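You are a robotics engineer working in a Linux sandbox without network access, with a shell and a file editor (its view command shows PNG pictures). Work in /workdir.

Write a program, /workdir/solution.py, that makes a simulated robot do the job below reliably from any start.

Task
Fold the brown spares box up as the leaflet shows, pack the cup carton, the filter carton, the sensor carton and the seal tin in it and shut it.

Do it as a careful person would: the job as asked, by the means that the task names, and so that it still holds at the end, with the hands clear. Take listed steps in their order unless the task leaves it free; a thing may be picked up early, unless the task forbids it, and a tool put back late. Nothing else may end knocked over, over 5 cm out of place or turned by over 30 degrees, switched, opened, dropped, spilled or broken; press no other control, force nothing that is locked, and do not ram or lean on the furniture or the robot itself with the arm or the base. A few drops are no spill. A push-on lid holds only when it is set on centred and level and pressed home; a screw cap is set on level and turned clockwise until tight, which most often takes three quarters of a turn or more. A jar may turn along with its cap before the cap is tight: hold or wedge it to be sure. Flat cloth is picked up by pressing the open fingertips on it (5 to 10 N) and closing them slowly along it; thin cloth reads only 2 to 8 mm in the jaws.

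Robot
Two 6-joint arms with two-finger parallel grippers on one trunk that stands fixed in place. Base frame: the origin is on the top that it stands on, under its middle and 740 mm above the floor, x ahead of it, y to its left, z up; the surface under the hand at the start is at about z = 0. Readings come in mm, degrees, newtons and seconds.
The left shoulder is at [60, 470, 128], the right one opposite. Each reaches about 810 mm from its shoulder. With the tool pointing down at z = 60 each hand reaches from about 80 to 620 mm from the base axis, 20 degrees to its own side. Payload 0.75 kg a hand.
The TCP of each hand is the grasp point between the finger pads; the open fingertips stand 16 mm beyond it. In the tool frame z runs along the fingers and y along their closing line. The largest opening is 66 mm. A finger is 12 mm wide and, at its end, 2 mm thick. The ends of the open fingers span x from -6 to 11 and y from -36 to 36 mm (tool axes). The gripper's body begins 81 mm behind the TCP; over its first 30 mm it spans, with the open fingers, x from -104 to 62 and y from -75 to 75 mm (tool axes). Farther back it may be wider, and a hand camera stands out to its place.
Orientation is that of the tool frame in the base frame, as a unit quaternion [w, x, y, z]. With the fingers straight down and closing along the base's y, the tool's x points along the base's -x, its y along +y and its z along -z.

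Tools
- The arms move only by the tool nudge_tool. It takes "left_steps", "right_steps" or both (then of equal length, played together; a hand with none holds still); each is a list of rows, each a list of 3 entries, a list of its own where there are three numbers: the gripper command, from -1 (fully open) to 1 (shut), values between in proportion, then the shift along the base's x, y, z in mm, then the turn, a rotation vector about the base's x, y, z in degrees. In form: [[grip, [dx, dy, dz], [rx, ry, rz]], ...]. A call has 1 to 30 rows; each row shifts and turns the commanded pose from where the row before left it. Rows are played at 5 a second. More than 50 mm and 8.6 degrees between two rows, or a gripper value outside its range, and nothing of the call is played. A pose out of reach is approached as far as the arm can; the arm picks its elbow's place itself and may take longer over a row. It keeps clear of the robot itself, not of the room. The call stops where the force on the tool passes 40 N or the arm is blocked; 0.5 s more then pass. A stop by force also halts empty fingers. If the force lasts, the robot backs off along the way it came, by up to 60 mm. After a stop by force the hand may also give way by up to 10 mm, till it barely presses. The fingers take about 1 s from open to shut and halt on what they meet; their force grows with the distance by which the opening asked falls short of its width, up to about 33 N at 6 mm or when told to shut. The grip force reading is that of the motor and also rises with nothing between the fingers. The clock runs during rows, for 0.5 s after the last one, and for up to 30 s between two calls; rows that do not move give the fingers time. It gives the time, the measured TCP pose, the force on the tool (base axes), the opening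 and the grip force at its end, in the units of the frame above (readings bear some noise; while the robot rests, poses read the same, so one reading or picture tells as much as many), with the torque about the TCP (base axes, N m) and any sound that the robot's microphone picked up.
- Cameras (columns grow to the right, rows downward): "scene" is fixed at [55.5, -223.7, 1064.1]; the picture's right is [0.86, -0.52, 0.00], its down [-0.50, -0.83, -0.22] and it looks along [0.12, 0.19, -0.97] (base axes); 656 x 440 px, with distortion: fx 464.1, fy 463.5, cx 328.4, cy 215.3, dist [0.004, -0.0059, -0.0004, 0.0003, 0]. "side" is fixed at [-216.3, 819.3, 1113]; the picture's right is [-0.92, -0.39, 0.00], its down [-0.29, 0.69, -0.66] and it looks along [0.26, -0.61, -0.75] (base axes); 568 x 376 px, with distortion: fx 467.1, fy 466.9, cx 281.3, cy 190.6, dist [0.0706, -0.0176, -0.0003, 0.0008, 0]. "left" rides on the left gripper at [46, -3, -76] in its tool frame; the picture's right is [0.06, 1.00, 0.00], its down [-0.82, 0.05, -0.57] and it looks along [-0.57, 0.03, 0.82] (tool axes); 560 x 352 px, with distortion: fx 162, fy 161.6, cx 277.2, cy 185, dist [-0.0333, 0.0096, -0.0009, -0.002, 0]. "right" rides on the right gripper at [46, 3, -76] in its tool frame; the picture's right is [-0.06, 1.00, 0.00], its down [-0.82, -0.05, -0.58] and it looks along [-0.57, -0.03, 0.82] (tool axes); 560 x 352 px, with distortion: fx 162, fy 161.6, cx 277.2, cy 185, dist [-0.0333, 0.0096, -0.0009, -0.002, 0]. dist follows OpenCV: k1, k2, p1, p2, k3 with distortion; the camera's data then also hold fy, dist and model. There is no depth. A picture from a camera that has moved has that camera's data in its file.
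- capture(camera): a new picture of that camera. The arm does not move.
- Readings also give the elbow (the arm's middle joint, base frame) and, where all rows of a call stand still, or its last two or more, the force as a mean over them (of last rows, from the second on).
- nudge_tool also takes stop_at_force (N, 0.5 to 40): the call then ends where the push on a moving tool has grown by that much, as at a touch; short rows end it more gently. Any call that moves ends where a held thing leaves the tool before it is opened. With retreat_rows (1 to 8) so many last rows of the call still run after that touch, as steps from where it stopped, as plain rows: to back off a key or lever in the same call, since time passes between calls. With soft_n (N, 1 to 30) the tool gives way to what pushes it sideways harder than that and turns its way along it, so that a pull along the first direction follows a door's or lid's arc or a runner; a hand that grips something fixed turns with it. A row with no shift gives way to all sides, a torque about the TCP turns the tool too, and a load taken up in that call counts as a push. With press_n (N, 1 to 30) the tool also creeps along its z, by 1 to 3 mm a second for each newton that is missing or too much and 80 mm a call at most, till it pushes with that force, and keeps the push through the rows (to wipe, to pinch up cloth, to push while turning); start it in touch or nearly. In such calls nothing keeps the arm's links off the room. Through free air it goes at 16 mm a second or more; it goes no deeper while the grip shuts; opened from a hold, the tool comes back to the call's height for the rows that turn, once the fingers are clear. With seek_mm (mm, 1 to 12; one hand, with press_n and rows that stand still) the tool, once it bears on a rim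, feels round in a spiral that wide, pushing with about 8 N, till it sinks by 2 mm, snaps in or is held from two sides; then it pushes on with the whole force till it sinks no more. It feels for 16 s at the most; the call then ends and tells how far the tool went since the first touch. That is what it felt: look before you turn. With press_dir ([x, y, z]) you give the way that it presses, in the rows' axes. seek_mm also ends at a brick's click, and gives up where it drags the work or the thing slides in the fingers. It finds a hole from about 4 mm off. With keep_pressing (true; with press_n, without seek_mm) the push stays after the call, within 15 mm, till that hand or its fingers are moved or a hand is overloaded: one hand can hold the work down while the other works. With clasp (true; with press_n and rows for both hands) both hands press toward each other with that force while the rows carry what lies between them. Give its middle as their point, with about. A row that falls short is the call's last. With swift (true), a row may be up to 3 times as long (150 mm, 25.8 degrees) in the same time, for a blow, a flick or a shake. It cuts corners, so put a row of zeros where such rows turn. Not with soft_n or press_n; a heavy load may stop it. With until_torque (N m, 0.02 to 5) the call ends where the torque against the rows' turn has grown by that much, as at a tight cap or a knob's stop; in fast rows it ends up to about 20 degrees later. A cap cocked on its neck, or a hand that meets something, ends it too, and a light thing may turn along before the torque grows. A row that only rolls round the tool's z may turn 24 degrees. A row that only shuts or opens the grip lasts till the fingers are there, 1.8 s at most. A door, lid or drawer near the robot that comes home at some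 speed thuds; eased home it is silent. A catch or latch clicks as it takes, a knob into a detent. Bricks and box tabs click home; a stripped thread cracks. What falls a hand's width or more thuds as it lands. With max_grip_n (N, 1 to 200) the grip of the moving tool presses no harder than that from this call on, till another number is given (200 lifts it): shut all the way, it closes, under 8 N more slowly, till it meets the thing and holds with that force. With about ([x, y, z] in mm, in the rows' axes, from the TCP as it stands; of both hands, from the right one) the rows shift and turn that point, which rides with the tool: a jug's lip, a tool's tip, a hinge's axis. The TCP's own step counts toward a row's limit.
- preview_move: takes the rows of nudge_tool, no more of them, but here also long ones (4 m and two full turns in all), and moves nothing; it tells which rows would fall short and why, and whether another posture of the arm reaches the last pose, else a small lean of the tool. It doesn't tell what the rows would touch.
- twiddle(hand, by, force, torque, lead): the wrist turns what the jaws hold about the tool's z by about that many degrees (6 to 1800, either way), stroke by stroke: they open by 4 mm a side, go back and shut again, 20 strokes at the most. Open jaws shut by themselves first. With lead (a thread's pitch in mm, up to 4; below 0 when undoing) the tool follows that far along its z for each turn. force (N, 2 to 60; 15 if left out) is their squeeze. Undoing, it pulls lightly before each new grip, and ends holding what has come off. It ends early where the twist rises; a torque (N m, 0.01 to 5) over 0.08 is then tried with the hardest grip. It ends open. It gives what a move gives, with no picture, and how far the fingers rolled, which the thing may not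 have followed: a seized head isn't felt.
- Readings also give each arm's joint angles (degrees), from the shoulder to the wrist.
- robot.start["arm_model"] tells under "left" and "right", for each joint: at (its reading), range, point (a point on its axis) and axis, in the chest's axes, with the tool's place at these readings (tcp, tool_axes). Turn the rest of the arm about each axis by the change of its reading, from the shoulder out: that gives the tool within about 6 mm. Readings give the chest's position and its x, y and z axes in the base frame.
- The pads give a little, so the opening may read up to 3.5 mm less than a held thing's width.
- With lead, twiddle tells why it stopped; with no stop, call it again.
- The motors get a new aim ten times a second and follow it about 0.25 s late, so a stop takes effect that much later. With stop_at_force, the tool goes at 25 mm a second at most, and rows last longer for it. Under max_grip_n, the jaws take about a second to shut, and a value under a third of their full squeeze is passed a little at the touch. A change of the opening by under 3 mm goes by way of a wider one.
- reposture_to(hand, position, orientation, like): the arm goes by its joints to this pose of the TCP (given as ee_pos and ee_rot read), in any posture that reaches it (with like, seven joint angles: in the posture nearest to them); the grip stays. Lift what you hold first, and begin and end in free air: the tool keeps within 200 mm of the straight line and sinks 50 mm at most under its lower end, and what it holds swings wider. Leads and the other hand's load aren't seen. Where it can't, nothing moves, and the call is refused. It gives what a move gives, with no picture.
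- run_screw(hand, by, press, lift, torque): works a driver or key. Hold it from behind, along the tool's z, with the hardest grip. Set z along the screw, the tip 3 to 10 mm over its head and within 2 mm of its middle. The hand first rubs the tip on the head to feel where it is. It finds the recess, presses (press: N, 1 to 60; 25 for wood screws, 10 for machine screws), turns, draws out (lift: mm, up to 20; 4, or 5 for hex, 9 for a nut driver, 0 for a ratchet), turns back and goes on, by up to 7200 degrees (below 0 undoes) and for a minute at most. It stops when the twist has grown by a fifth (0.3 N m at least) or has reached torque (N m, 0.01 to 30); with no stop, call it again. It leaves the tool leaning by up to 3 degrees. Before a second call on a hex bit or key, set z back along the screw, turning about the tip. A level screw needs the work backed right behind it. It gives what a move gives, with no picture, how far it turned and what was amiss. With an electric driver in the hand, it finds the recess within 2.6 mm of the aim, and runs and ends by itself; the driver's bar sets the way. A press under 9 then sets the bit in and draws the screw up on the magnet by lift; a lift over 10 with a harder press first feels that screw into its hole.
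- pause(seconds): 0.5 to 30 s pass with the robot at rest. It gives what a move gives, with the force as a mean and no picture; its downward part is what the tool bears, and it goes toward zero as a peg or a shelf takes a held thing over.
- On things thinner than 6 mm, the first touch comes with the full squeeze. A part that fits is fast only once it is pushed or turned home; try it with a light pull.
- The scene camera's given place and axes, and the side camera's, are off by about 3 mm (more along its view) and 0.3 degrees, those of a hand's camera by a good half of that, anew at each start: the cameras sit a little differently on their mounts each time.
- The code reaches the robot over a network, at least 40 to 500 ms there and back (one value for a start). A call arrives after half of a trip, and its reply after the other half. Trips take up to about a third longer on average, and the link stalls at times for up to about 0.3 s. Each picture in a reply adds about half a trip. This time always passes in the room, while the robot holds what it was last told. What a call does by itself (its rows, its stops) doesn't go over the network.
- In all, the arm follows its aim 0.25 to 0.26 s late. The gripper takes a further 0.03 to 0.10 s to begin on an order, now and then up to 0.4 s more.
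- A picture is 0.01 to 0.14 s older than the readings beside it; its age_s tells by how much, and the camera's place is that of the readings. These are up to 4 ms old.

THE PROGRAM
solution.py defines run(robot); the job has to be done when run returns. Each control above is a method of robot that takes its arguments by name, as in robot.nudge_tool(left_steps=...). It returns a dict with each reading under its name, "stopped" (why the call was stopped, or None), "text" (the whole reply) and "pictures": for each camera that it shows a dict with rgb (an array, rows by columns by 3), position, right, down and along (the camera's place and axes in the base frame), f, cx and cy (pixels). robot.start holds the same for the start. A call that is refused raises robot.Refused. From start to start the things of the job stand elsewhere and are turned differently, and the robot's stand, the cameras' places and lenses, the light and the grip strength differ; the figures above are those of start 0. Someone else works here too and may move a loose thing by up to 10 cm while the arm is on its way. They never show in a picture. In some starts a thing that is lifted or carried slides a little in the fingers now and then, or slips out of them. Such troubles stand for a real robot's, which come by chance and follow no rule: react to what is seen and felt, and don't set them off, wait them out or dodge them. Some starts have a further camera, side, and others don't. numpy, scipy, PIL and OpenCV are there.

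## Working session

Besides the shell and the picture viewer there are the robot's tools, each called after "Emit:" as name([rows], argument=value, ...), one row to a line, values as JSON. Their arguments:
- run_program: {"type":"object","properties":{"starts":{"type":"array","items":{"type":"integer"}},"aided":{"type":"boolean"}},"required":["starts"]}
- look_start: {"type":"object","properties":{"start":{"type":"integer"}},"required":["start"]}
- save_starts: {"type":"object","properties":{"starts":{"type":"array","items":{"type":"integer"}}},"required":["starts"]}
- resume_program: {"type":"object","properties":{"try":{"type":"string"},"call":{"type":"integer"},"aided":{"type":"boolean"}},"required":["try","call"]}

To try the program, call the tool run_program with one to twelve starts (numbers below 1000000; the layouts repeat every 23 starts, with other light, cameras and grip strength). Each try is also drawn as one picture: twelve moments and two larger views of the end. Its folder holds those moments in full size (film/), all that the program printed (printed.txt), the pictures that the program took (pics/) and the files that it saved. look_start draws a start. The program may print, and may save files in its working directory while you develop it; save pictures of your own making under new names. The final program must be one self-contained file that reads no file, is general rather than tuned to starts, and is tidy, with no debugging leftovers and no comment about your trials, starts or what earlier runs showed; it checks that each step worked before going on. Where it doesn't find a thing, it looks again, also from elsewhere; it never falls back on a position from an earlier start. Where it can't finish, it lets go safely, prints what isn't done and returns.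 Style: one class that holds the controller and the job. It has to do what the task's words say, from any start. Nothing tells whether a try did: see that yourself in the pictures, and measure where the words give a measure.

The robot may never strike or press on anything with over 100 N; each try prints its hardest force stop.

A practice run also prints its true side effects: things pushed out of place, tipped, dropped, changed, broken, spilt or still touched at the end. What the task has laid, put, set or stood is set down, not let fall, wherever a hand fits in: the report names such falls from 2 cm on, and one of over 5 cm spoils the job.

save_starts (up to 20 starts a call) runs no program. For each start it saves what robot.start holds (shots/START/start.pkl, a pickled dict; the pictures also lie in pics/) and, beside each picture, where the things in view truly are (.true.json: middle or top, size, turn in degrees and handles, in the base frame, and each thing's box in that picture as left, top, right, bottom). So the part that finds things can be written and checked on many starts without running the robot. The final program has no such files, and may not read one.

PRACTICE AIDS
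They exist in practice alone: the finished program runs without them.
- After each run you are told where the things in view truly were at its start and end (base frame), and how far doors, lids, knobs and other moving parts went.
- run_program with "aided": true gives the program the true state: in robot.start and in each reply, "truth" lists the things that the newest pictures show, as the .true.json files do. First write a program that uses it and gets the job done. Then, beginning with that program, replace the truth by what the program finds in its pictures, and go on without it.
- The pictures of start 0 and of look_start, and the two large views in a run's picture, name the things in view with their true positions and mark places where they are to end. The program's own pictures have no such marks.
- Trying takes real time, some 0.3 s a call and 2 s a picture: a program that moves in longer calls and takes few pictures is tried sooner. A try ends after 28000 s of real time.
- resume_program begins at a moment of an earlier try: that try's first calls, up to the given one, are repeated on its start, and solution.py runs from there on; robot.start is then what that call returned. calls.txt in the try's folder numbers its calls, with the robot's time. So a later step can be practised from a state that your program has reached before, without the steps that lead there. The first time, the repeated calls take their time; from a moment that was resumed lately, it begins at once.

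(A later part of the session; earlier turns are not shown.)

```bash
cd /workdir; cat src/b_arm.py src/d_room.py
```

```text
    # ------------------------------------------------------------------ kinematics

    @staticmethod
    def chain(hand, q):
        """Nominal pose of the TCP, with a point on each joint's axis and the axes."""
        s = SIGN[hand]
        shoulder = np.array([60.0, -470.0 * s, 128.0])
        r1 = about(2, s * q[0])
        r2 = r1 @ about(1, q[1])
        r3 = r2 @ about(1, q[2] - np.pi / 2)
        r4 = r3 @ about(0, s * q[3])
        r5 = r4 @ about(1, q[4])
        elbow = shoulder + r2 @ [60.0, 0.0, 300.0]
        wrist = elbow + 300.0 * r3[:, 0]
        points = np.array([shoulder, shoulder, elbow, wrist, wrist, wrist])
        axes = np.array([s * r1[:, 2], r1[:, 1], r1[:, 1], s * r3[:, 0], r4[:, 1], s * r5[:, 0]])
        return wrist + 200.0 * r5[:, 0], r5 @ about(0, s * q[5]) @ FLANGE, points, axes

    @staticmethod
    def inverse(hand, position, rotation, near):
        """Nominal joint angles for a pose of the TCP, with the wrist as near as may be to the given angles."""
        s = SIGN[hand]
        wrist = position - 200.0 * rotation[:, 2] - [60.0, -470.0 * s, 128.0]
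        upper, crank = np.hypot(60.0, 300.0), np.arctan2(60.0, 300.0)
        bend = np.arccos(np.clip((wrist @ wrist - upper ** 2 - 300.0 ** 2) / (600.0 * upper), -1.0, 1.0))
        waist = np.arctan2(wrist[1], wrist[0])
        lift = (np.arctan2(np.hypot(wrist[0], wrist[1]), wrist[2]) - crank
                - np.arctan2(300.0 * np.sin(bend), upper + 300.0 * np.cos(bend)))
        m = (about(2, waist) @ about(1, lift + bend + crank - np.pi / 2)).T @ rotation @ FLANGE.T
        options = [np.array([s * waist, lift, bend + crank, s * np.arctan2(k * m[1, 0], -k * m[2, 0]),
                             k * np.arccos(np.clip(m[0, 0], -1.0, 1.0)), s * np.arctan2(k * m[0, 1], k * m[0, 2])])
                   for k in (1, -1)]
        return min(options, key=lambda q: np.abs(q - near)[3:].sum())

    def moments(self, hand, q):
        """Lever of the arm's weight about each joint, as a share of what it is at full stretch."""
        position, rotation, points, axes = self.chain(hand, q)
        palm = position - 110.0 * rotation[:, 2]
        lever = np.cross(np.array([palm, (points[2] + points[3]) / 2, points[2]])[:, None] - points, [0, 0, -1.0])
        lever = (lever * axes).sum(2)
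        return np.array([lever[:, 1].sum() / 1450.0, lever[:2, 2].sum() / 540.0, lever[0, 4] / 90.0])

    def offsets(self, hand, q, state):
        mine = state[SLOT[hand]]
        offset = mine[:6].copy()
        offset[[1, 2, 4]] += mine[12:15] * self.moments(hand, q)
        foot = np.array([60.0, -470.0 * SIGN[hand], 0.0])
        rotation = turn(mine[9:12])
        return np.radians(offset), foot + mine[6:9] - rotation @ foot, rotation

    def tool(self, hand, q=None, state=None):
        """True pose of the TCP at these joint readings."""
        q = self.joints[hand] if q is None else q
        offset, shift, tilt = self.offsets(hand, q, self.state if state is None else state)
        position, rotation = self.chain(hand, q + offset)[:2]
        return shift + tilt @ position, tilt @ rotation

    def solve(self, hand, position, rotation, near):
        """Joint readings at which the TCP truly has this pose."""
        q = near
        for _ in range(2):
            offset, shift, tilt = self.offsets(hand, q, self.state)
            q = self.inverse(hand, tilt.T @ (position - shift), tilt.T @ rotation, q + offset) - offset
        return q

    @staticmethod
    def hand_balls(opening):
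        return np.vstack([(FINGER + [0, opening / 2, 0, 0]) * [1, side, 1, 1] for side in (1, -1)] + [PALM])

    def within_reach(self, q):
        """Whether the joints can stand like this, with the open hand as far from the arm's foot as the robot keeps it."""
        if np.any(q < LIMITS[:, 0]) or np.any(q > LIMITS[:, 1]):
            return False
        (position, rotation), own = self.chain("left", q)[:2], self.hand_balls(OPENING)
        x, y, z = (position + own[:, :3] @ rotation.T - [53.0, 477.0, 67.0]).T
        return (np.hypot(np.maximum(np.hypot(x, y) - 99.0, 0.0), np.maximum(z, 0.0)) - own[:, 3]).min() > 30.0

    # ------------------------------------------------------------------ talking to the robot

    def real(self, hand):
        """The robot's own name for a hand or a camera."""
        return HANDS[1 - HANDS.index(hand)] if self.mirrored and hand in HANDS else hand

    def read(self, reply):
        flip = MIRROR if self.mirrored else np.eye(3)
        for hand in HANDS:
            name = self.real(hand)
            rotation = Rotation.from_quat(np.roll(reply[name + "_ee_rot"], -1)).as_matrix()
            q = np.radians(np.delete(reply[name + "_joint angles"], 2))
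            position, axes_now, points, axes = self.chain(hand, q)
            slopes = np.vstack([np.cross(axes, position - points).T / 0.1, np.degrees(axes.T) / 0.14, np.degrees(np.eye(6)) / 0.11])
            misses = np.concatenate([(flip @ reply[name + "_ee_pos"] - position) / 0.1,
                                     turn_of(flip @ rotation @ flip @ axes_now.T) / 0.14, np.zeros(6)])
            self.joints[hand] = q + np.linalg.lstsq(slopes, misses, rcond=None)[0]
            self.width[hand] = reply[name + "_grip_width"]
            self.force[hand] = flip @ reply[name + "_contact_force"]
        self.clicks += reply["text"].count("click")

    def reposture(self, hand, q):
        """Goes to these joint readings by the joints; afterwards the commanded pose is known exactly."""
        flip = MIRROR if self.mirrored else np.eye(3)
        position, rotation = self.chain(hand, q)[:2]
        quaternion = np.roll(Rotation.from_matrix(flip @ rotation @ flip).as_quat(), 1)
        self.read(self.robot.reposture_to(hand=self.real(hand), position=(flip @ position).tolist(),
                                          orientation=quaternion.tolist(),
                                          like=np.insert(np.degrees(q), 2, 0.0).tolist()))
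        self.order[hand] = q.copy()
        self.goal[hand] = self.joints[hand].copy()
        self.way[hand] = np.zeros(6)

    def friction(self, hand, q, way):
        """By how much each joint's command has to lead it to keep it moving this way."""
        lag = self.lag[hand].copy()
        lag[:, 1] -= np.array([0.3, 2.45]) * self.moments(hand, q)[0]
        return np.radians(lag[0] * (1 + way) / 2 + lag[1] * (1 - way) / 2)

    def at_ease(self, hand):
        """The command under which an arm stays where it is and pushes on nothing."""
        return self.joints[hand] + self.friction(hand, self.joints[hand], np.zeros(6))

    def yielding(self, hand, q, push):
        """By how much each joint's command has to lead it for the fingertips to push with this force."""
        position, rotation, points, axes = self.chain(hand, q)
        torque = np.cross(axes, position + rotation @ TIP - points) @ push / 1000.0
        return torque / STIFFNESS

    def row_for(self, hand, q, opening, push):
        """The robot's rows for one entry of a track, with each joint's command leading it by its friction and by the push."""
        flip = MIRROR if self.mirrored else np.eye(3)
        lead = self.yielding(hand, q, push)
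        change = np.degrees(q + lead - self.goal[hand] - self.lead[hand])
        self.way[hand] = np.clip(self.way[hand] + change / 0.06, -1.0, 1.0)
        order = q + lead + self.friction(hand, q, self.way[hand])
        before, after = self.chain(hand, self.order[hand]), self.chain(hand, order)
        shift, twist = flip @ (after[0] - before[0]), turn_of(flip @ after[1] @ before[1].T @ flip)
        parts = int(max(np.linalg.norm(shift) / 49.0, np.linalg.norm(twist) / 8.5)) + 1
        self.goal[hand], self.lead[hand], self.order[hand], self.grip[hand] = q, lead, order, opening
        return [[float(np.clip(1.0 - 2.0 * opening / OPENING, -1.0, 1.0)), (shift / parts).tolist(), (twist / parts).tolist()]] * parts

    def play(self, tracks, free=False, again=4, **options):
        """Plays tracks of (joint readings, opening, push); moves through free air teach the joints' friction."""
        before_all = dict(self.joints)
        rows, entries = {hand: [] for hand in tracks}, []
        for index in range(max(map(len, tracks.values()))):
            new = {hand: self.row_for(hand, *track[min(index, len(track) - 1)]) for hand, track in tracks.items()}
            count = max(map(len, new.values()))
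            for hand, mine in new.items():
                rows[hand] += mine + [[mine[0][0], [0.0] * 3, [0.0] * 3]] * (count - len(mine))
            entries += [index] * count
        for first in range(0, len(entries), 30):
            reply = self.robot.nudge_tool(**{self.real(hand) + "_steps": mine[first:first + 30] for hand, mine in rows.items()}, **options)
            self.read(reply)
            if reply["stopped"] or "out of reach" in reply["text"]:
                self.order.update({hand: self.at_ease(hand) for hand in (HANDS if reply["stopped"] else tracks)})
                if not again or "left the tool" not in str(reply["stopped"]):
                    self.goal, self.pushing = dict(self.joints), {hand: np.zeros(3) for hand in HANDS}
                    raise Trouble(reply["stopped"] or "a pose was out of reach")
                row = re.search(r"row (\d+)", reply["stopped"])
                done = entries[min(first + (int(row[1]) if row else 30), len(entries)) - 1]
                rest = {hand: [(self.goal[hand], self.grip[hand], self.pushing[hand])] for hand in HANDS}
                rest.update({hand: track[min(done, len(track) - 1):] for hand, track in tracks.items()})
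                return self.play(rest, False, again - 1, **options)
        for hand in tracks if free else ():
            short = np.degrees(self.goal[hand] - self.joints[hand])
            moved = np.degrees(np.abs(self.joints[hand] - before_all[hand])) > 0.1
            for row, way in enumerate((1, -1)):
                self.lag[hand][row] += 0.6 * np.clip(short, -0.6, 0.6) * (self.way[hand] == way) * (moved | (short * way > 0))

    # ------------------------------------------------------------------ moves

    def box_pose(self, state=None):
        x, y, yaw = (self.state if state is None else state)[SLOT["box"]]
        return np.array([x, y, 0.0]), about(2, np.radians(yaw))

    def place(self, point, rotation, finger=0, opening=0.0):
        """Pose of the TCP that brings a fingertip (+1, -1; 0 for the middle) to a point of the box frame."""
        origin, yaw = self.box_pose()
        return origin + yaw @ (point - rotation @ (TIP + [0.0, finger * opening / 2, 0.0])), yaw @ rotation

    def fingertip(self, hand, finger=0):
        """Where a fingertip is, in the box frame."""
        origin, yaw = self.box_pose()
        position, rotation = self.tool(hand)
        return yaw.T @ (position + rotation @ (TIP + [0.0, finger * self.width[hand] / 2, 0.0]) - origin)

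    def here(self, hand, opening):
        """The stop at which a hand stands."""
        return Stop(self.fingertip(hand), self.box_pose()[1].T @ self.tool(hand, self.goal[hand])[1], 0, opening)

    def wait(self, seconds):
        self.read(self.robot.pause(seconds=seconds))

    def track(self, hand, stops, step=12.0):
        """Rows through stops of (pose, opening, push in the base frame), in straight lines of the fingertips."""
        q, opening, push = self.goal[hand], self.grip[hand], self.pushing[hand]
        position, rotation = self.tool(hand, q)
        rows = []
        for (new_position, new_rotation), new_opening, new_push in stops:
            tip, new_tip = position + rotation @ TIP, new_position + new_rotation @ TIP
            swing = turn_of(new_rotation @ rotation.T)
            count = int(max(np.linalg.norm(new_tip - tip) / step, np.linalg.norm(swing) / min(6.5, step / 2),
                            abs(new_opening - opening) / 14.0, np.linalg.norm(new_push - push) / 2.5)) + 1
            for share in np.arange(1, count + 1) / count:
                now = turn(swing * share) @ rotation
                q = np.clip(self.solve(hand, tip + (new_tip - tip) * share - now @ TIP, now, q), *ENDS.T)
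                rows.append((q, opening + (new_opening - opening) * share, push + (new_push - push) * share))
            position, rotation, opening, push = new_position, new_rotation, new_opening, new_push
        self.pushing[hand] = push
        return rows

    def move(self, hand, stops, step=12.0, free=False, **options):
        """Goes through stops of (point, rotation, finger, opening, push), all in the box frame."""
        yaw = self.box_pose()[1]
        stops = [(self.place(*stop[:4]), stop.opening, yaw @ stop.push) for stop in stops]
        self.play({hand: self.track(hand, stops, step)}, free, **options)

    def move_both(self, left, right, step=12.0):
        """Takes each hand to a stop, both in the same time."""
        yaw = self.box_pose()[1]
        tracks = {hand: self.track(hand, [(self.place(*stop[:4]), stop.opening, yaw @ stop.push)], step)
                  for hand, stop in zip(HANDS, (left, right))}
        count = max(map(len, tracks.values()))
        self.play({hand: [track[index * len(track) // count] for index in range(count)] for hand, track in tracks.items()})

    def swing(self, hand, start, end):
        """Joint readings for the rows that take the joints straight from one posture to another."""
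        poses = [self.chain(hand, start + (end - start) * share) for share in np.linspace(0.0, 1.0, 13)]
        count = int(12 * max(max(np.linalg.norm(b[0] - a[0]) / 30.0, np.linalg.norm(turn_of(b[1] @ a[1].T)) / 6.5)
                             for a, b in zip(poses, poses[1:]))) + 1
        return [start + (end - start) * share for share in np.arange(1, count + 1) / count]

    # ------------------------------------------------------------------ room to move

    def balls(self, hand, q, opening):
        """Middles and radii of balls that enclose a hand and its arm, the fingers' first."""
        position, rotation = self.tool(hand, q)
        shoulder, elbow, wrist = self.chain(hand, q)[2][1:4]
        own = self.hand_balls(opening)
        crank = shoulder + about(2, SIGN[hand] * q[0]) @ about(1, q[1]) @ [0.0, 0.0, 300.0]
        links = np.vstack([np.linspace(wrist, elbow, 7)[1:], np.linspace(crank, shoulder, 5)[:-1]])
        return np.vstack([position + own[:, :3] @ rotation.T, links]), np.concatenate([own[:, 3], np.full(len(links), 36.0)])

    @staticmethod
    def apart(one, other):
        """Least distance between two sets of balls."""
        return (cdist(one[0], other[0]) - one[1][:, None] - other[1]).min()

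    def off_card(self, balls, frames, but=()):
        """Least distance of balls from the panels of the box."""
        least = np.inf
        for name, (shift, rotation) in frames.items():
            if name not in but:
                local, corners = (balls[0] - shift) @ rotation, self.outline(name)
                sides = np.roll(corners, -1, 0) - corners
                beside = ((local[:, None, :2] - corners) * unit(sides[:, ::-1] * [1, -1])).sum(2).max(1)
                above = np.abs(local[:, 2] - CARD / 2) - CARD / 2
                least = min(least, (np.hypot(np.maximum(beside, 0.0), np.maximum(above, 0.0)) - balls[1]).min())
        return least

    def off_room(self, balls):
        """Least distance of an arm's balls from the wall, the camera's pole, the leaflet and, but for the fingers, the table and the spares."""
        middles, radii = balls
        pole = np.hypot(middles[:, 0], middles[:, 1])
        gaps = [590.0 + middles[:, 1], pole - 22.0,
                np.hypot(np.maximum(pole - 48.0, 0.0), np.maximum(middles[:, 2] - 35.0, 0.0))]
        if self.leaflet is not None:
            local = (middles - self.leaflet[0]) @ self.leaflet[1]
            gaps.append(np.linalg.norm(local - np.clip(local, [-210.0, 0.0, -200.0], [210.0, 305.0, 0.0]), axis=1))
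        below = [middles[:, 2]] + [np.hypot(np.maximum(np.linalg.norm(middles[:, :2] - middle, axis=1) - 32.0, 0.0),
                                            np.maximum(middles[:, 2] - 26.0, 0.0)) for middle, _ in self.spares.values()]
        return min((np.min(gaps, 0) - radii).min(), (np.min(below, 0) - radii)[2 * len(FINGER):].min())

    def posture(self, hand, stop, anyway=False, near=UPRIGHT):
        """Joint readings for a stop; where it is out of reach None, unless they are wanted anyway."""
        position, rotation = self.place(*stop[:4])
        q = self.solve(hand, position, rotation, near)
        return q if anyway or self.within_reach(q) and np.linalg.norm(self.tool(hand, q)[0] - position) < 0.5 else None

    def swept(self, hand, stops):
        """The arm's balls at each of these stops and the room that it keeps; none where they cannot be reached one from the other."""
        swept, room, q = [], np.inf, None
        for stop in stops:
            before, q = q, self.posture(hand, stop, near=UPRIGHT if q is None else q)
            if q is None or before is not None and np.abs(q - before).max() > 2.5:
                return [], -np.inf
            swept.append(self.balls(hand, q, stop.opening))
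            room = min(room, self.off_room(swept[-1]), 2.0 * np.degrees(ENDS[5, 1] - np.abs(q[[3, 5]]).max()))
        return swept, room

    def travel(self, hand, q, opening=None):
        """Takes an arm to these joint readings by the shortest of a few ways that is clear of everything."""
        opening = self.grip[hand] if opening is None else opening
        other, frames = self.balls(OTHER[hand], self.joints[OTHER[hand]], self.width[OTHER[hand]]), self.frames()

        def room(posture):
            balls = self.balls(hand, posture, opening)
            return min(self.apart(balls, other), self.off_room(balls), self.off_card(balls, frames), balls[0][:, 2].min())

        def moved(posture, back, shift):
            position, rotation = self.chain(hand, posture)[:2]
            return self.inverse(hand, position - back * rotation[:, 2] + shift, rotation, posture)

        start, chance = self.goal[hand], np.random.default_rng(0)
        ways = [[]] + [[moved(start, a, [0, 0, b]), moved(q, c, [0, 0, d])] for a, b, c, d in (
            (0, 40, 0, 40), (0, 0, 80, 0), (80, 0, 0, 0), (0, 90, 0, 0), (0, 0, 0, 90), (60, 0, 80, 0), (0, 90, 0, 90), (0, 150, 0, 150))]
        for count in range(150):
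            ends = [moved(end, chance.uniform(0, 120), chance.uniform([-70, -70, 0], [70, 70, 120])) for end in (start, q)]
            middle = np.append(REST[:3], ends[count % 2][3:]) + chance.normal(0.0, 0.15, 6)
            ways.append([ends[0], middle, ends[1]] if count % 3 == 2 else ends)
        wanted, best = min(18.0, room(start) - 1.0, room(q) - 1.0), (-np.inf, None)
        ends_clear = self.within_reach(start) and self.within_reach(q)
        for way in filter(lambda way: all(map(self.within_reach, way)), ways):
            legs, least = list(zip([start] + way, way + [q])), np.inf
            for posture in chance.permutation([a + (b - a) * share for a, b in legs for share in
                                               np.linspace(0.0, 1.0, int(np.abs(b - a) @ [22, 22, 22, 8, 8, 5]) + 2)]):
                least = min(least, room(posture) if posture[2] < 2.2 or self.within_reach(posture) or not ends_clear else -20.0)
                if least <= best[0]:
                    break
            best = max(best, (least, legs), key=lambda entry: entry[0])
            if least >= wanted:
                break
        if best[0] < min(room(start) - 1.0, -3.0):
            raise Trouble(f"no clear way for the {self.real(hand)} arm")
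        self.pushing[hand] = np.zeros(3)
        self.play({hand: [(posture, opening, np.zeros(3)) for a, b in best[1] for posture in self.swing(hand, a, b)]}, True)

    # ------------------------------------------------------------------ holding the box down

    def let_go(self, hand):
        """Takes a hand off the card that it holds down."""
        if hand in self.holding:
            stop = self.holding.pop(hand)
            stop = stop._replace(point=self.fingertip(hand))
            self.move(hand, [stop, stop._replace(point=stop.point + [0.0, 0.0, 8.0])], 4.0)
            self.move(hand, [stop._replace(point=stop.point + [0.0, 0.0, 8.0] - 55.0 * stop.rotation[:, 2])], 25.0, True)

    def release(self, hand, opening=30.0):
        """Opens the fingers where they are and draws them back."""
        stop = self.here(hand, opening)
        self.move(hand, [stop, stop], max_grip_n=200)
        self.move(hand, [stop._replace(point=stop.point - 55.0 * stop.rotation[:, 2])], 20.0, True)

    def withdraw(self, hand, waist=52.0):
        self.let_go(hand)
        self.travel(hand, np.array([np.radians(waist), *REST[1:5], np.clip(self.goal[hand][5], -1.6, 1.6)]))

    def off_shapes(self, balls, shapes):
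        """Least distance of an arm, but for its fingertips, from the walls of the box in each of these shapes."""
        keep = np.arange(len(balls[1])) % len(FINGER) + np.arange(len(balls[1])) // (2 * len(FINGER)) * 9 > 0
        return min(self.off_card((balls[0][keep], balls[1][keep]), self.frames(self.shaped(shape)), ("floor",)) for shape in shapes)

    def homeward(self, hand, spot, tilt, swing, roll):
        """Orientation of a tool over a spot whose body leans toward the arm's foot, or by the swing to one side of it."""
        origin, yaw = self.box_pose()
        home = yaw.T @ ([60.0, -470.0 * SIGN[hand], 0.0] - origin)
        bearing = np.degrees(np.arctan2(home[1] - spot[1], home[0] - spot[0]))
        return turn([0, 0, bearing + swing]) @ turn([0, tilt, 0]) @ turn([0, 0, roll - swing]) @ turn([180, 0, 0])

    def holds(self, hand, spots, shapes):
        """Ways in which a hand can press on one of these spots with its shut fingers: (stop, balls, room)."""
        found = []
        for spot, tilt, swing, roll in product(spots, (15, 25, 35), (0, -40, 40), (0, -45, 45, -90, 90, -135, 135)):
            stop = Stop(np.array([*spot, CARD + 0.1 * tilt]), self.homeward(hand, spot, tilt, swing, roll), 0, 0.0)
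            swept, room = self.swept(hand, [stop._replace(point=stop.point - 60.0 * stop.rotation[:, 2]), stop])
            if swept:
                found.append((stop, swept[1], min(room, self.off_shapes(swept[1], shapes))))
        return found

    def choose(self, hand, plans, spots, shapes):
        """The key of the first plan with ample room, else of that with the most, and the other hand's hold for it if it needs a new one."""
        helper, options = OTHER[hand], []
        for key, plan in plans.items():
            swept, room = self.swept(hand, plan)
            if swept:
                room = min(room, 3.0 * self.off_card(swept[0], self.frames()))
                options.append((key, tuple(map(np.concatenate, zip(*swept))), room))

        def best(holds):
            return max(((min(room, hold_room, self.apart(balls, hold_balls), 20.0) - 0.2 * rank, key, stop)
                        for rank, (key, balls, room) in enumerate(options) for stop, hold_balls, hold_room in holds),
                       key=lambda entry: entry[0], default=(-np.inf, None, None))

        room, key, stop = best([(None, self.balls(helper, self.joints[helper], self.width[helper]), np.inf)])
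        if spots and not (helper in self.holding and room > 8.0 and cdist([self.fingertip(helper)[:2]], spots).min() < 12.0):
            room, key, stop = best(self.holds(helper, spots, shapes))
        self.log("choose", hand, np.round(room), key, stop and stop.point[:2])
        if room < -5.0:
            raise Trouble(f"the {self.real(hand)} hand has no room for its work")
        return key, stop

    def hold(self, hand, stop, force=22.0):
        """Presses the card down with the shut fingers and stays there."""
        self.let_go(hand)
        self.travel(hand, self.posture(hand, stop._replace(point=stop.point - 60.0 * stop.rotation[:, 2]), True), 0.0)
        self.move(hand, [stop._replace(point=stop.point + [0.0, 0.0, 8.0])], 20.0)
        self.move(hand, [stop, stop._replace(push=(0.0, 0.0, -force))], 4.0)
        self.holding[hand] = stop

    def prepare(self, hand, plan, options=((1,), (-1,)), spots=(), shapes=({},)):
        """Picks among a plan's options, has the other hand hold the card down at one of the spots, goes to
        the plan's start and looks from there. Gives the plan's stops for what it saw."""
        option, hold = self.choose(hand, {option: plan(*option) for option in options}, spots, shapes)
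        if hold:
            self.withdraw(hand)
            self.hold(OTHER[hand], hold)
        self.let_go(hand)
        first = plan(*option)[0]
        self.travel(hand, self.posture(hand, first, True), first.opening)
        if self.look(hand) > 25.0:
            raise Trouble("the box has moved")
        return plan(*option)

    def check_grip(self, hand, what, width=CARD):
        """Makes sure that the jaws hold something of this width."""
        if not max(width - 4.5, 0.6) < self.width[hand] < width + 4.0:
            raise Trouble(f"the {self.real(hand)} hand does not hold the {what}")
```

```bash
cd /workdir; cat src/d_zseat.py src/f_lid.py src/g_job.py
```

```text
    # ------------------------------------------------------------------ getting ready

    def begin(self):
        """Finds out which way the blank lies, and takes over the arms where they stand."""
        pictures = self.robot.start["pictures"]
        share, pose = self.find_box([self.view_of(name, pictures[name]) for name in self.fixed])
        self.mirrored = bool(np.cos(np.radians(pose[2])) < 0.0)
        self.read(self.robot.start)
        views = [self.view_of(name, pictures[name]) for name in self.fixed]
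        self.assume({"box": self.find_box(views)[1]})
        self.find_leaflet(views[:1])
        for hand in HANDS:
            self.reposture(hand, self.joints[hand] - np.radians([0.0, 2.0, 0.0, 0.0, 0.0, 0.0]))
        self.park()
        views = [self.capture(name) for name in self.fixed]
        share, pose = self.find_box(views)
        if share < 0.4 or abs(pose[2]) > 90.0:
            raise Trouble("the flat blank is not to be seen")
        self.assume({"box": pose})
        self.fit(views)
        self.survey(views)

    def park(self):
        """Swings both arms aside, the one that is farther in first."""
        for hand in sorted(HANDS, key=lambda hand: -self.goal[hand][0]):
            self.withdraw(hand, 20.0)

    def survey(self, views):
        """Finds the leaflet and the spares in the fixed cameras' pictures."""
        self.find_leaflet(views[:1])
        for name in SPARES:
            share, middle, yaw = self.find_spare(name, views, np.array([170.0, -170.0]), 320.0)
            if share > 0.35:
                self.spares[name] = (middle, yaw)

    def calibrate(self, hand):
        """Looks at the blank from a few postures, to learn where the hand truly is for its readings."""
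        views = []
        for u, tilt, roll in ((0.0, 25, 75), (50.0, 8, 0), (20.0, 20, -75), (20.0, 30, 20)):
            spot = (u, 20.0 - 80.0 * SIGN[hand])
            stop = Stop(np.array([*spot, 125.0]), self.homeward(hand, spot, tilt, 0, roll), 0, OPENING)
            if len(views) < 3 and self.swept(hand, [stop])[1] > 25.0:
                self.travel(hand, self.posture(hand, stop), OPENING)
                views.append(self.capture(hand))
                self.see_fingers(views[-1])
        self.withdraw(hand, 20.0)
        if not views or self.look() > 10.0:
            raise Trouble("the blank could not be looked at from near by")
        kept = (self.state, self.cover)
        self.fit(views, (30, 22, 15, 10, 6, 4, 3, 2))
        if self.mismatch(views) > 0.04:
            self.state, self.cover = kept
            raise Trouble(f"the {self.real(hand)} hand's pictures do not suit the blank")

    def seat(self, stage):
        """The pose near the best one for a stage of the work that leaves room to the pole, the leaflet and the tray."""
        best, yaws, sweep = SEATS[stage]
        corners = np.array([[*corner, 0.0] for name in PANELS for corner in self.outline(name)])
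        if stage != "flat":
            corners = np.vstack([corners[(corners[:, 1] > 69.0) | (np.abs(corners[:, :2]) < [97.0, 72.0]).all(1)], *sweep])

        def cost(pose):
            points = corners @ about(2, np.radians(pose[2])).T + [*pose[:2], 0.0]
            gaps = [np.hypot(points[:, 0], points[:, 1]).min() - 50.0]
            gaps += [np.linalg.norm(points[:, :2] - middle, axis=1).min() - 55.0 for middle, _ in self.spares.values()]
            if self.leaflet is not None:
                local = (points - self.leaflet[0]) @ self.leaflet[1]
                gaps.append(np.linalg.norm(local - np.clip(local, [-210.0, 0.0, -200.0], [210.0, 305.0, 0.0]), axis=1).min())
            return 6.0 * np.square(np.maximum(18.0 - np.array(gaps), 0.0)).sum() + self.offset(pose, np.array([*best, 0.0])) ** 2

        return min(map(np.array, product(np.arange(175.0, 221.0, 5.0), best[1] + np.arange(-15.0, 21.0, 5.0), yaws)), key=cost)

    def slide_blank(self, target):
        """Presses on the blank with both hands and slides it to a pose."""
        start, stops = self.state[SLOT["box"]].copy(), []
        for hand, spots in (("left", [(60.0, v) for v in (220.0, 180.0, 140.0, 100.0, 50.0)]), ("right", [(40.0, v) for v in (-150.0, -95.0, -45.0)])):
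            holds = self.holds(hand, spots, [{}])
            self.assume({"box": target})
            ends = [self.swept(hand, [stop, stop._replace(point=stop.point - 60.0 * stop.rotation[:, 2])])[1] for stop, _, _ in holds]
            self.assume({"box": start})
            rooms = [min(room, end, 20.0) for (_, _, room), end in zip(holds, ends)]
            if max(rooms, default=-np.inf) < 0.0:
                raise Trouble("no room to slide the blank")
            stops.append(holds[int(np.argmax(rooms))][0])
        for hand, stop in zip(HANDS, stops):
            self.hold(hand, stop, 17.0)
        for pose in np.linspace(start, target, int(self.offset(start, target) / 25.0) + 2)[1:]:
            before = [self.place(*stop[:4])[0] for stop in stops]
            self.assume({"box": pose})
            ways = [self.box_pose()[1].T @ unit(self.place(*stop[:4])[0] - old) for stop, old in zip(stops, before)]
            self.move_both(*[stop._replace(push=5.0 * way - [0.0, 0.0, 17.0]) for stop, way in zip(stops, ways)], 6.0)
        for hand in HANDS:
            self.let_go(hand)

    def draw_box(self, target):
        """Pinches the front wall and draws the box to a pose."""
        def plan(closing):
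            pinch = Stop(np.array([0.0, -68.2, 28.0]), lean(0, 0, [0, closing, 0]), 0, 0.0)
            return [pinch._replace(point=pinch.point + [0.0, 0.0, 50.0], opening=34.0), pinch._replace(opening=34.0), pinch]

        self.withdraw("left")
        stops = self.prepare("right", plan)
        self.move("right", stops[1:2], 15.0, True)
        self.move("right", stops[2:] * 4)
        self.check_grip("right", "front wall", 10.0)
        self.assume({"box": target})
        self.move("right", stops[2:], 9.0)
        self.release("right", 34.0)

    def seat_box(self, stage):
        """Brings the box to where the hands have room for a stage of the work."""
        target = self.seat(stage)
        for tolerance in (16.0, 12.0, 14.0):
            if self.offset(self.state[SLOT["box"]], target) < tolerance:
                return
            (self.draw_box if self.angle("inner") > 45.0 else self.slide_blank)(target)
            self.loosen(box=[8.0, 8.0, 4.0])
            self.look("right")
        if self.offset(self.state[SLOT["box"]], target) > 25.0:
            raise Trouble("the box does not slide into place")

    # ------------------------------------------------------------------ the lid

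    def raise_back(self):
        """Tips the box forward to get at the flap, then pulls the back wall up by it."""
        def plan(closing):
            def at(back, lid, flap, opening=0.0, away=0.0, pull=0.0):
                rotation = aim([0.0, -1.0, 0.0], np.array([0, 0, closing]))
                stop = Stop(np.array([50.0, 266.0 + away, 1.5]), rotation, 0, opening, (0.0, pull, 0.0))
                return self.carried("flap", stop, {"back": back, "lid": lid, "flap": flap})
            first = [self.tipped(at(-1, -1, 22, opening, away), -72.0, 15.0) for opening, away in ((OPENING, 60.0), (OPENING, 0.0), (0.0, 0.0))]
            return (first + [at(12, 14, 12)] + [at(*angles, pull=5.0) for angles in ((19, 22, 6), (30, 28, 6), (45, 30, 6), (62, 30, 0), (78, 30, -8))]
                    + [at(60, 24, 4), at(44, 16, 0), at(44, 16, 0, 40.0), at(44, 16, 0, 40.0, 60.0)])

        if self.angle("back") > 24.0:
            return
        self.withdraw("right")
        stops = self.prepare("left", plan)
        down = self.tip_box("right", -72.0, 15.0)
        self.move("left", stops[1:2], 10.0, True)
        self.move("left", stops[2:3] * 4)
        self.check_grip("left", "flap")
        self.move("right", down, 6.0)
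        self.move("left", stops[3:9], 8.0)
        self.wait(6)
        self.check_grip("left", "flap")
        self.move("left", stops[9:], 12.0)
        self.assume({"back": 37.0, "lid": 14.0})
        self.release("right")
        self.look("left", doubtful=["back", "lid", "flap"])
        if self.angle("back") < 24.0:
            raise Trouble("the back wall does not stay up")

    def behind_lid(self, closing, across, back, lid, away=0.0):
        """The upper finger bears on the lid; as the lid comes down, the lower one comes to lie on the back wall."""
        lever = np.interp(lid, [30.0, 66.0], [38.0, 58.0])
        tip = self.carried("lid", Stop(np.array([0.0, 119.5 + lever, -1.0]), np.eye(3), 0, 0.0), {"back": back, "lid": lid}).point
        rise, run = tip[2] - 40.0, 72.0 - tip[1]
        tilt = min(np.interp(back + lid, [60.0, 110.0], [54.0, 45.0]), np.degrees(np.arctan2(rise, run)))
        opening = np.clip(rise / np.sin(np.radians(tilt)), 56.0, 64.0)
        return Stop(tip + [0.0, away, 0.0], lean(across, tilt, [0, -closing, 0]), closing, opening)

    def back_plan(self, closing, across):
        """Pushes the back wall up against the ears."""
        back, lid = self.angle("back"), self.angle("lid")
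        return ([self.behind_lid(closing, across, back, lid, away) for away in (65.0, 10.0)]
                + [self.behind_lid(closing, across, angle, lid) for angle in np.linspace(back, 92.0, 5)])

    def square_back(self):
        stops = self.prepare("left", self.back_plan, LEANS, [(u, -20.0) for u in (-30.0, 0.0, 30.0)],
                             [{"back": 90.0, "lid": self.angle("lid") + 8.0}])
        self.move("left", stops[1:], 8.0)
        self.wait(6)
        self.move("left", stops[-2::-1], 12.0)
        self.assume({"back": 44.0})
        self.look("left", doubtful=["back", "lid"])
        if self.angle("back") < 30.0:
            raise Trouble("the back wall does not stay up")

    def fold_wing(self, sign):
        """Twists a wing past square by its top corner, then presses it nearly flat on the lid between the fingers."""
        name, s = "wing" + sign, float(sign + "1")
        spots = [(u, v) for u in (-30.0, 0.0, 30.0) for v in (0.0, 25.0)]

        def twisting(closing, tilt):
            rotation = aim([-s * np.sin(np.radians(tilt)), -np.cos(np.radians(tilt)), 0.0], np.array([0, 0, closing]))

            def at(angle, opening, back=0.0):
                return self.carried(name, Stop(np.array([116.0 * s, 213.0, 1.5]) - back * rotation[:, 2], rotation, 0, opening), {name: angle})
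            now = self.angle(name)
            return ([at(now, 45.0, 55.0), at(now, 45.0), at(now, 0.0)] + [at(angle, 0.0) for angle in np.linspace(now, 143, 8)[1:]]
                    + [at(110, 0.0), at(82, 0.0), at(82, 22.0), at(82, 22.0, 50.0)])

        def pressing(closing, tilt):
            def at(angle, extra=0.0, back=0.0):
                half = np.radians(90.0 - angle / 2)
                inward, across = np.array([-s * np.cos(half), 0.0, np.sin(half)]), np.array([s * np.sin(half), 0.0, np.cos(half)])
                rotation = aim(np.sin(np.radians(tilt)) * inward - [0.0, np.cos(np.radians(tilt)), 0.0], closing * across)
                reach = 30.0 - 6.0 * np.cos(np.radians(tilt)) * np.cos(half)
                point = np.array([92.0 * s, 208.0, 1.5]) + inward * (27.0 * np.cos(half) - 4.0) - back * rotation[:, 2]
                return self.carried("lid", Stop(point, rotation, 0, min(2 * reach * np.sin(half) + 3.0 + extra, OPENING)), {})
            now = self.angle(name)
            return ([at(now, 16.0, 55.0), at(now, 16.0)] + [at(angle) for angle in np.linspace(now, 168, 8)]
                    + [at(130, 4.0), at(100, 14.0), at(100, 14.0, 55.0)])

        if self.angle(name) < 74.0:
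            self.twist("left", name, self.prepare("left", twisting, list(product((1, -1), (28, 36, 45))), spots), 83.0)
        stops = self.prepare("left", pressing, list(product((1, -1), (33, 42))), spots)
        self.move("left", stops[1:2], 15.0, True)
        self.move("left", stops[2:10], 7.0)
        self.wait(7)
        self.move("left", stops[10:], 12.0)
        self.assume({name: 95.0})
        self.look("left", doubtful=[name])
        if self.angle(name) < 89.0:
            raise Trouble("a wing does not stay square")

    def fold_flap(self):
        """Twists the flap a little past square. It keeps enough spring to hold the shut lid."""
        def plan(closing, tilt):
            rotation = aim([np.sin(np.radians(tilt)), -np.cos(np.radians(tilt)), 0.0], np.array([0, 0, closing]))

            def at(angle, opening, away=0.0):
                give = np.interp(angle, [60.0, 105.0], [0.0, 5.0])
                stop = Stop(np.array([40.0, 268.0, 1.5]) - away * rotation[:, 2], rotation, 0, opening)
                return self.carried("flap", stop, {"flap": angle, "back": self.angle("back") - give, "lid": self.angle("lid") - give})
            now = self.angle("flap")
            return ([at(now, 50.0, 65.0), at(now, 50.0), at(now, 0.0)] + [at(angle, 0.0) for angle in np.linspace(now, 110, 8)[1:]]
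                    + [at(85, 0.0), at(62, 0.0), at(62, 24.0), at(62, 24.0, 42.0)])

        spots = [(u, v) for u in (-30.0, 0.0, 30.0) for v in (-20.0, 10.0)]
        self.twist("left", "flap", self.prepare("left", plan, list(product((1, -1), (40, 25, -25, -40))), spots), 61.0)
        self.look("left", doubtful=["flap"])
        if self.angle("flap") < 48.0:
            raise Trouble("the flap does not stay bent")

    def on_flap(self, closing, across, lid, flap, away=0.0):
        """The shut fingers on the outer face of the flap."""
        tip = self.carried("flap", Stop(np.array([0.0, 280.0, -1.0]), np.eye(3), 0, 0.0), {"back": 89.0, "lid": lid, "flap": flap}).point
        rotation = lean(across, -45, [0, closing, 0])
        return Stop(tip - away * rotation[:, 2], rotation, 0, 0.0)

    def shut(self):
        """Pushes the lid most of the way down against a backstop, tucks the flap in and presses the lid home."""
        def backstop(closing, across):
            stop = Stop(np.array([0.0, -75.5, 28.0]), lean(across, -42, [closing, 0, 0]), 0, 50.0)
            return [stop._replace(point=stop.point + shift) for shift in ([0.0, -45.0, 38.0], [0.0, -10.0, 0.0], 0.0)]

        def lowering(*option):
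            return self.back_plan(*option) + [self.behind_lid(*option, 91.0, lid) for lid in (25, 40, 52, 60, 65, 70, 74, 78, 81, 85, 89)
                                            if lid > min(self.angle("lid"), 64.0)]

        def tucking(*option):
            lid, flap = self.angle("back") + self.angle("lid") - 90.0, self.angle("flap")
            return ([self.on_flap(*option, lid, flap, away) for away in (45.0, 5.0)]
                    + [self.on_flap(*option, lid, angle) for angle in np.linspace(flap + 5.0, 123.0, 6)]
                    + [self.on_flap(*option, angle, 123.0) for angle in (69, 73, 77, 79)]
                    + [self.on_flap(*option, 79, 123.0, away) for away in (14.0, 45.0)])

        self.withdraw("left")
        brace = self.prepare("right", backstop, LEANS)
        self.move("right", brace[1:], 8.0, True)
        stops = self.prepare("left", lowering, LEANS)
        self.move("left", stops[1:-6], 7.0)
        self.assume({"back": 90.5, "lid": 65.5, "back ear+": 90.0, "back ear-": 90.0})
        self.move("right", brace[1::-1], 12.0, True)
        tuck = self.prepare("right", tucking, LEANS)
        self.move("right", tuck[1:2], 8.0, True)
        self.move("right", tuck[2:8], 3.0)
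        for left, right in zip(stops[-6:-2], tuck[8:12]):
            self.move_both(left, right, 3.0)
        self.move("left", stops[-2:-1], 3.0)
        self.move("right", tuck[12:], 4.0)
        self.move("left", stops[-1:], 3.0)
        self.wait(4)
        self.move("left", [stops[-1]._replace(point=stops[-1].point + shift, opening=OPENING) for shift in ([0.0, 3.0, 10.0], [0.0, 25.0, 70.0])], 6.0)
        self.assume({"back": 88.5, "lid": 92.0, "flap": 88.0})
        self.look("left", "right", doubtful=["lid", "flap"])
        if self.angle("back") + self.angle("lid") < 175.0 or self.angle("flap") < 65.0:
            raise Trouble("the lid is not shut")

    # ------------------------------------------------------------------ packing

    def spot_spare(self, name):
        """Finds a spare with the right hand's camera, else with the fixed cameras, else with these from a clear view."""
        if name in self.spares:
            share, *place = self.find_spare(name, [self.capture("right")], self.spares[name][0], 45.0)
            if share > 0.45:
                self.spares[name] = tuple(place)
                return True
        self.spares.pop(name, None)
        self.park()
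        self.survey([self.capture(camera) for camera in self.fixed])
        if name not in self.spares:
            raise Trouble(f"the {name} is not to be seen")
        return False

    def packing_plan(self, name, start, end):
        """Picks a spare up across its width with the jaws at one yaw and sets it in its berth at another."""
        origin, yaw = self.box_pose()
        source, berth = (yaw.T @ ([*self.spares[name][0], 0.0] - origin))[:2], np.array(BERTHS[name])
        width = SPARES[name][1]

        def at(point, height, angle, opening):
            return Stop(np.array([*point, height]), turn([0, 0, angle]) @ turn([180, 0, 0]), 0, opening)

        via = np.array([max((source[0] + berth[0]) / 2, -10.0), (source[1] + berth[1]) / 2])
        return [at(source, 70.0, start, OPENING), at(source, 34.0, start, width + 20.0), at(source, TRAY + 6.0, start, width + 20.0),
                at(source, TRAY + 6.0, start, width - 12.0), at(source, 50.0, start, width - 12.0),
                at(via, 72.0, (start + end) / 2, width - 12.0), at(berth, 72.0, end, width - 12.0), at(berth, CARD + 5.0, end, width - 12.0),
                at(berth, CARD + 5.5, end, width + 6.0), at(berth, 75.0, end, width + 6.0)]

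    def grips(self, name):
        """The yaws of the jaws, in the box frame, at which a spare can be taken and set down."""
        if name == "seal tin":
            return [(start, end) for start in range(-180, 180, 45) for end in (-270, -90, 90, 270) if abs(end - start) <= 135]
        yaw = (self.spares[name][1] - self.state[SLOT["box"]][2] + 90.0) % 180.0 - 90.0
        return [(yaw, 0.0), (yaw + 180.0, 180.0), (yaw, 180.0 * np.sign(yaw)), (yaw - 180.0 * np.sign(yaw), 0.0)]

    def in_berth(self, name):
        origin, yaw = self.box_pose()
        return np.abs((yaw.T @ ([*self.spares[name][0], 0.0] - origin))[:2] - BERTHS[name]).max() < 12.0

    def pack(self, name):
        """Takes a spare from where it lies and sets it down in its berth in the box."""
        self.withdraw("left", 20.0)
        if name not in self.spares:
            self.spot_spare(name)
        for _ in range(5):
            if self.in_berth(name):
                return
            grip = self.choose("right", {grip: self.packing_plan(name, *grip) for grip in self.grips(name)}, (), ())[0]
            self.let_go("right")
            self.travel("right", self.posture("right", self.packing_plan(name, *grip)[0], True), OPENING)
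            before = self.spares[name][0]
            if self.spot_spare(name) and np.linalg.norm(self.spares[name][0] - before) < 15.0:
                break
        else:
            raise Trouble(f"the {name} is not where it was seen")
        if name != "seal tin":
            grip = (grip[0] + (self.grips(name)[0][0] - grip[0] + 90.0) % 180.0 - 90.0, grip[1])
        stops, width = self.packing_plan(name, *grip), SPARES[name][1]
        self.move("right", stops[1:2], 12.0, True)
        self.move("right", stops[2:3], 6.0, True)
        self.move("right", stops[3:4] * 5, max_grip_n=22)
        del self.spares[name]
        self.check_grip("right", name, width)
        self.move("right", stops[4:7], 14.0, again=0)
        self.check_grip("right", name, width)
        if self.look("right") > 20.0:
            self.move("right", stops[6:7], 14.0, again=0)
        self.move("right", [stops[7]._replace(point=stops[7].point + [0.0, 0.0, 26.0])], 10.0, again=0)
        self.move("right", stops[7:8], 4.0, again=0)
        self.move("right", stops[8:9] * 3, max_grip_n=200)
        self.move("right", stops[9:], 12.0, True)
        self.move("right", [stops[9]._replace(opening=OPENING)])
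        origin, yaw = self.box_pose()
        self.spares[name] = ((origin + yaw @ [*BERTHS[name], 0.0])[:2], self.state[SLOT["box"]][2])
        self.spot_spare(name)
        if not self.in_berth(name):
            raise Trouble(f"the {name} does not lie in its place")

    # ------------------------------------------------------------------ the job

    def back_off(self):
        """Opens both hands a little and takes them clear of the box."""
        for hand in HANDS:
            with suppress(Trouble, self.robot.Refused):
                self.let_go(hand)
                balls = self.balls(hand, self.joints[hand], self.width[hand])
                if min(self.off_card(balls, self.frames()), balls[0][:, 2].min()) < 25.0:
                    self.release(hand, min(self.width[hand] + 16.0, OPENING))
                self.reposture(hand, self.at_ease(hand))
        self.park()

    def attempt(self, stage, step, arguments, creases):
        """Carries out a step. Where it goes wrong, backs off, looks at everything afresh and tries again."""
        for left in (3, 2, 1, 0):
            try:
                if left < 3:
                    self.back_off()
                    self.loosen(box=[10.0, 10.0, 4.0])
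                    self.look(doubtful=creases)
                    self.survey([self.capture(name) for name in self.fixed])
                if stage:
                    self.seat_box(stage)
                return step(*arguments)
            except (Trouble, self.robot.Refused) as trouble:
                self.log("TROUBLE", trouble)
                if not left:
                    raise Trouble(str(trouble)) from trouble

    def steps(self):
        """The job in its order: what is to be done, where the box has to be, the method, and the creases that it bends."""
        for hand in HANDS:
            yield "calibrate a hand", None, self.calibrate, (hand,), []
        for sign in "+-":
            yield "fold a side up", "flat", self.fold_side, (sign,), ["side" + sign]
        for end, sign in product(("back", "front"), "+-"):
            yield f"fold a {end} ear in", "flat", self.fold_ear, (end, sign), [f"{end} ear{sign}"]
        yield "fold and lock the front wall", "flat", self.fold_front, (), ["front", "rim", "inner"]
        yield "raise the back wall", "lid", self.raise_back, (), ["back", "lid", "flap"]
        yield "square the back wall", "lid", self.square_back, (), ["back", "lid"]
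        for sign, stage in (("-", "lid"), ("+", "far wing")):
            yield "fold a wing in", stage, self.fold_wing, (sign,), ["back", "lid", "wing" + sign]
        yield "fold the flap", "lid", self.fold_flap, (), ["back", "lid", "flap"]
        for name in SPARES:
            yield f"pack the {name}", "lid", self.pack, (name,), []
        yield "shut the lid", "lid", self.shut, (), ["back", "lid", "flap"]

    def run(self):
        undone = list(self.steps())
        try:
            self.begin()
            while undone:
                self.attempt(*undone[0][1:])
                undone.pop(0)
        except (Trouble, self.robot.Refused) as trouble:
            print(f"Stopped, because {trouble}. Not done: {'; '.join(step[0] for step in undone)}.")
        try:
            self.back_off()
        except (Trouble, self.robot.Refused) as trouble:
            print(f"The hands could not be taken clear: {trouble}.")


def run(robot):
    BoxJob(robot).run()
```

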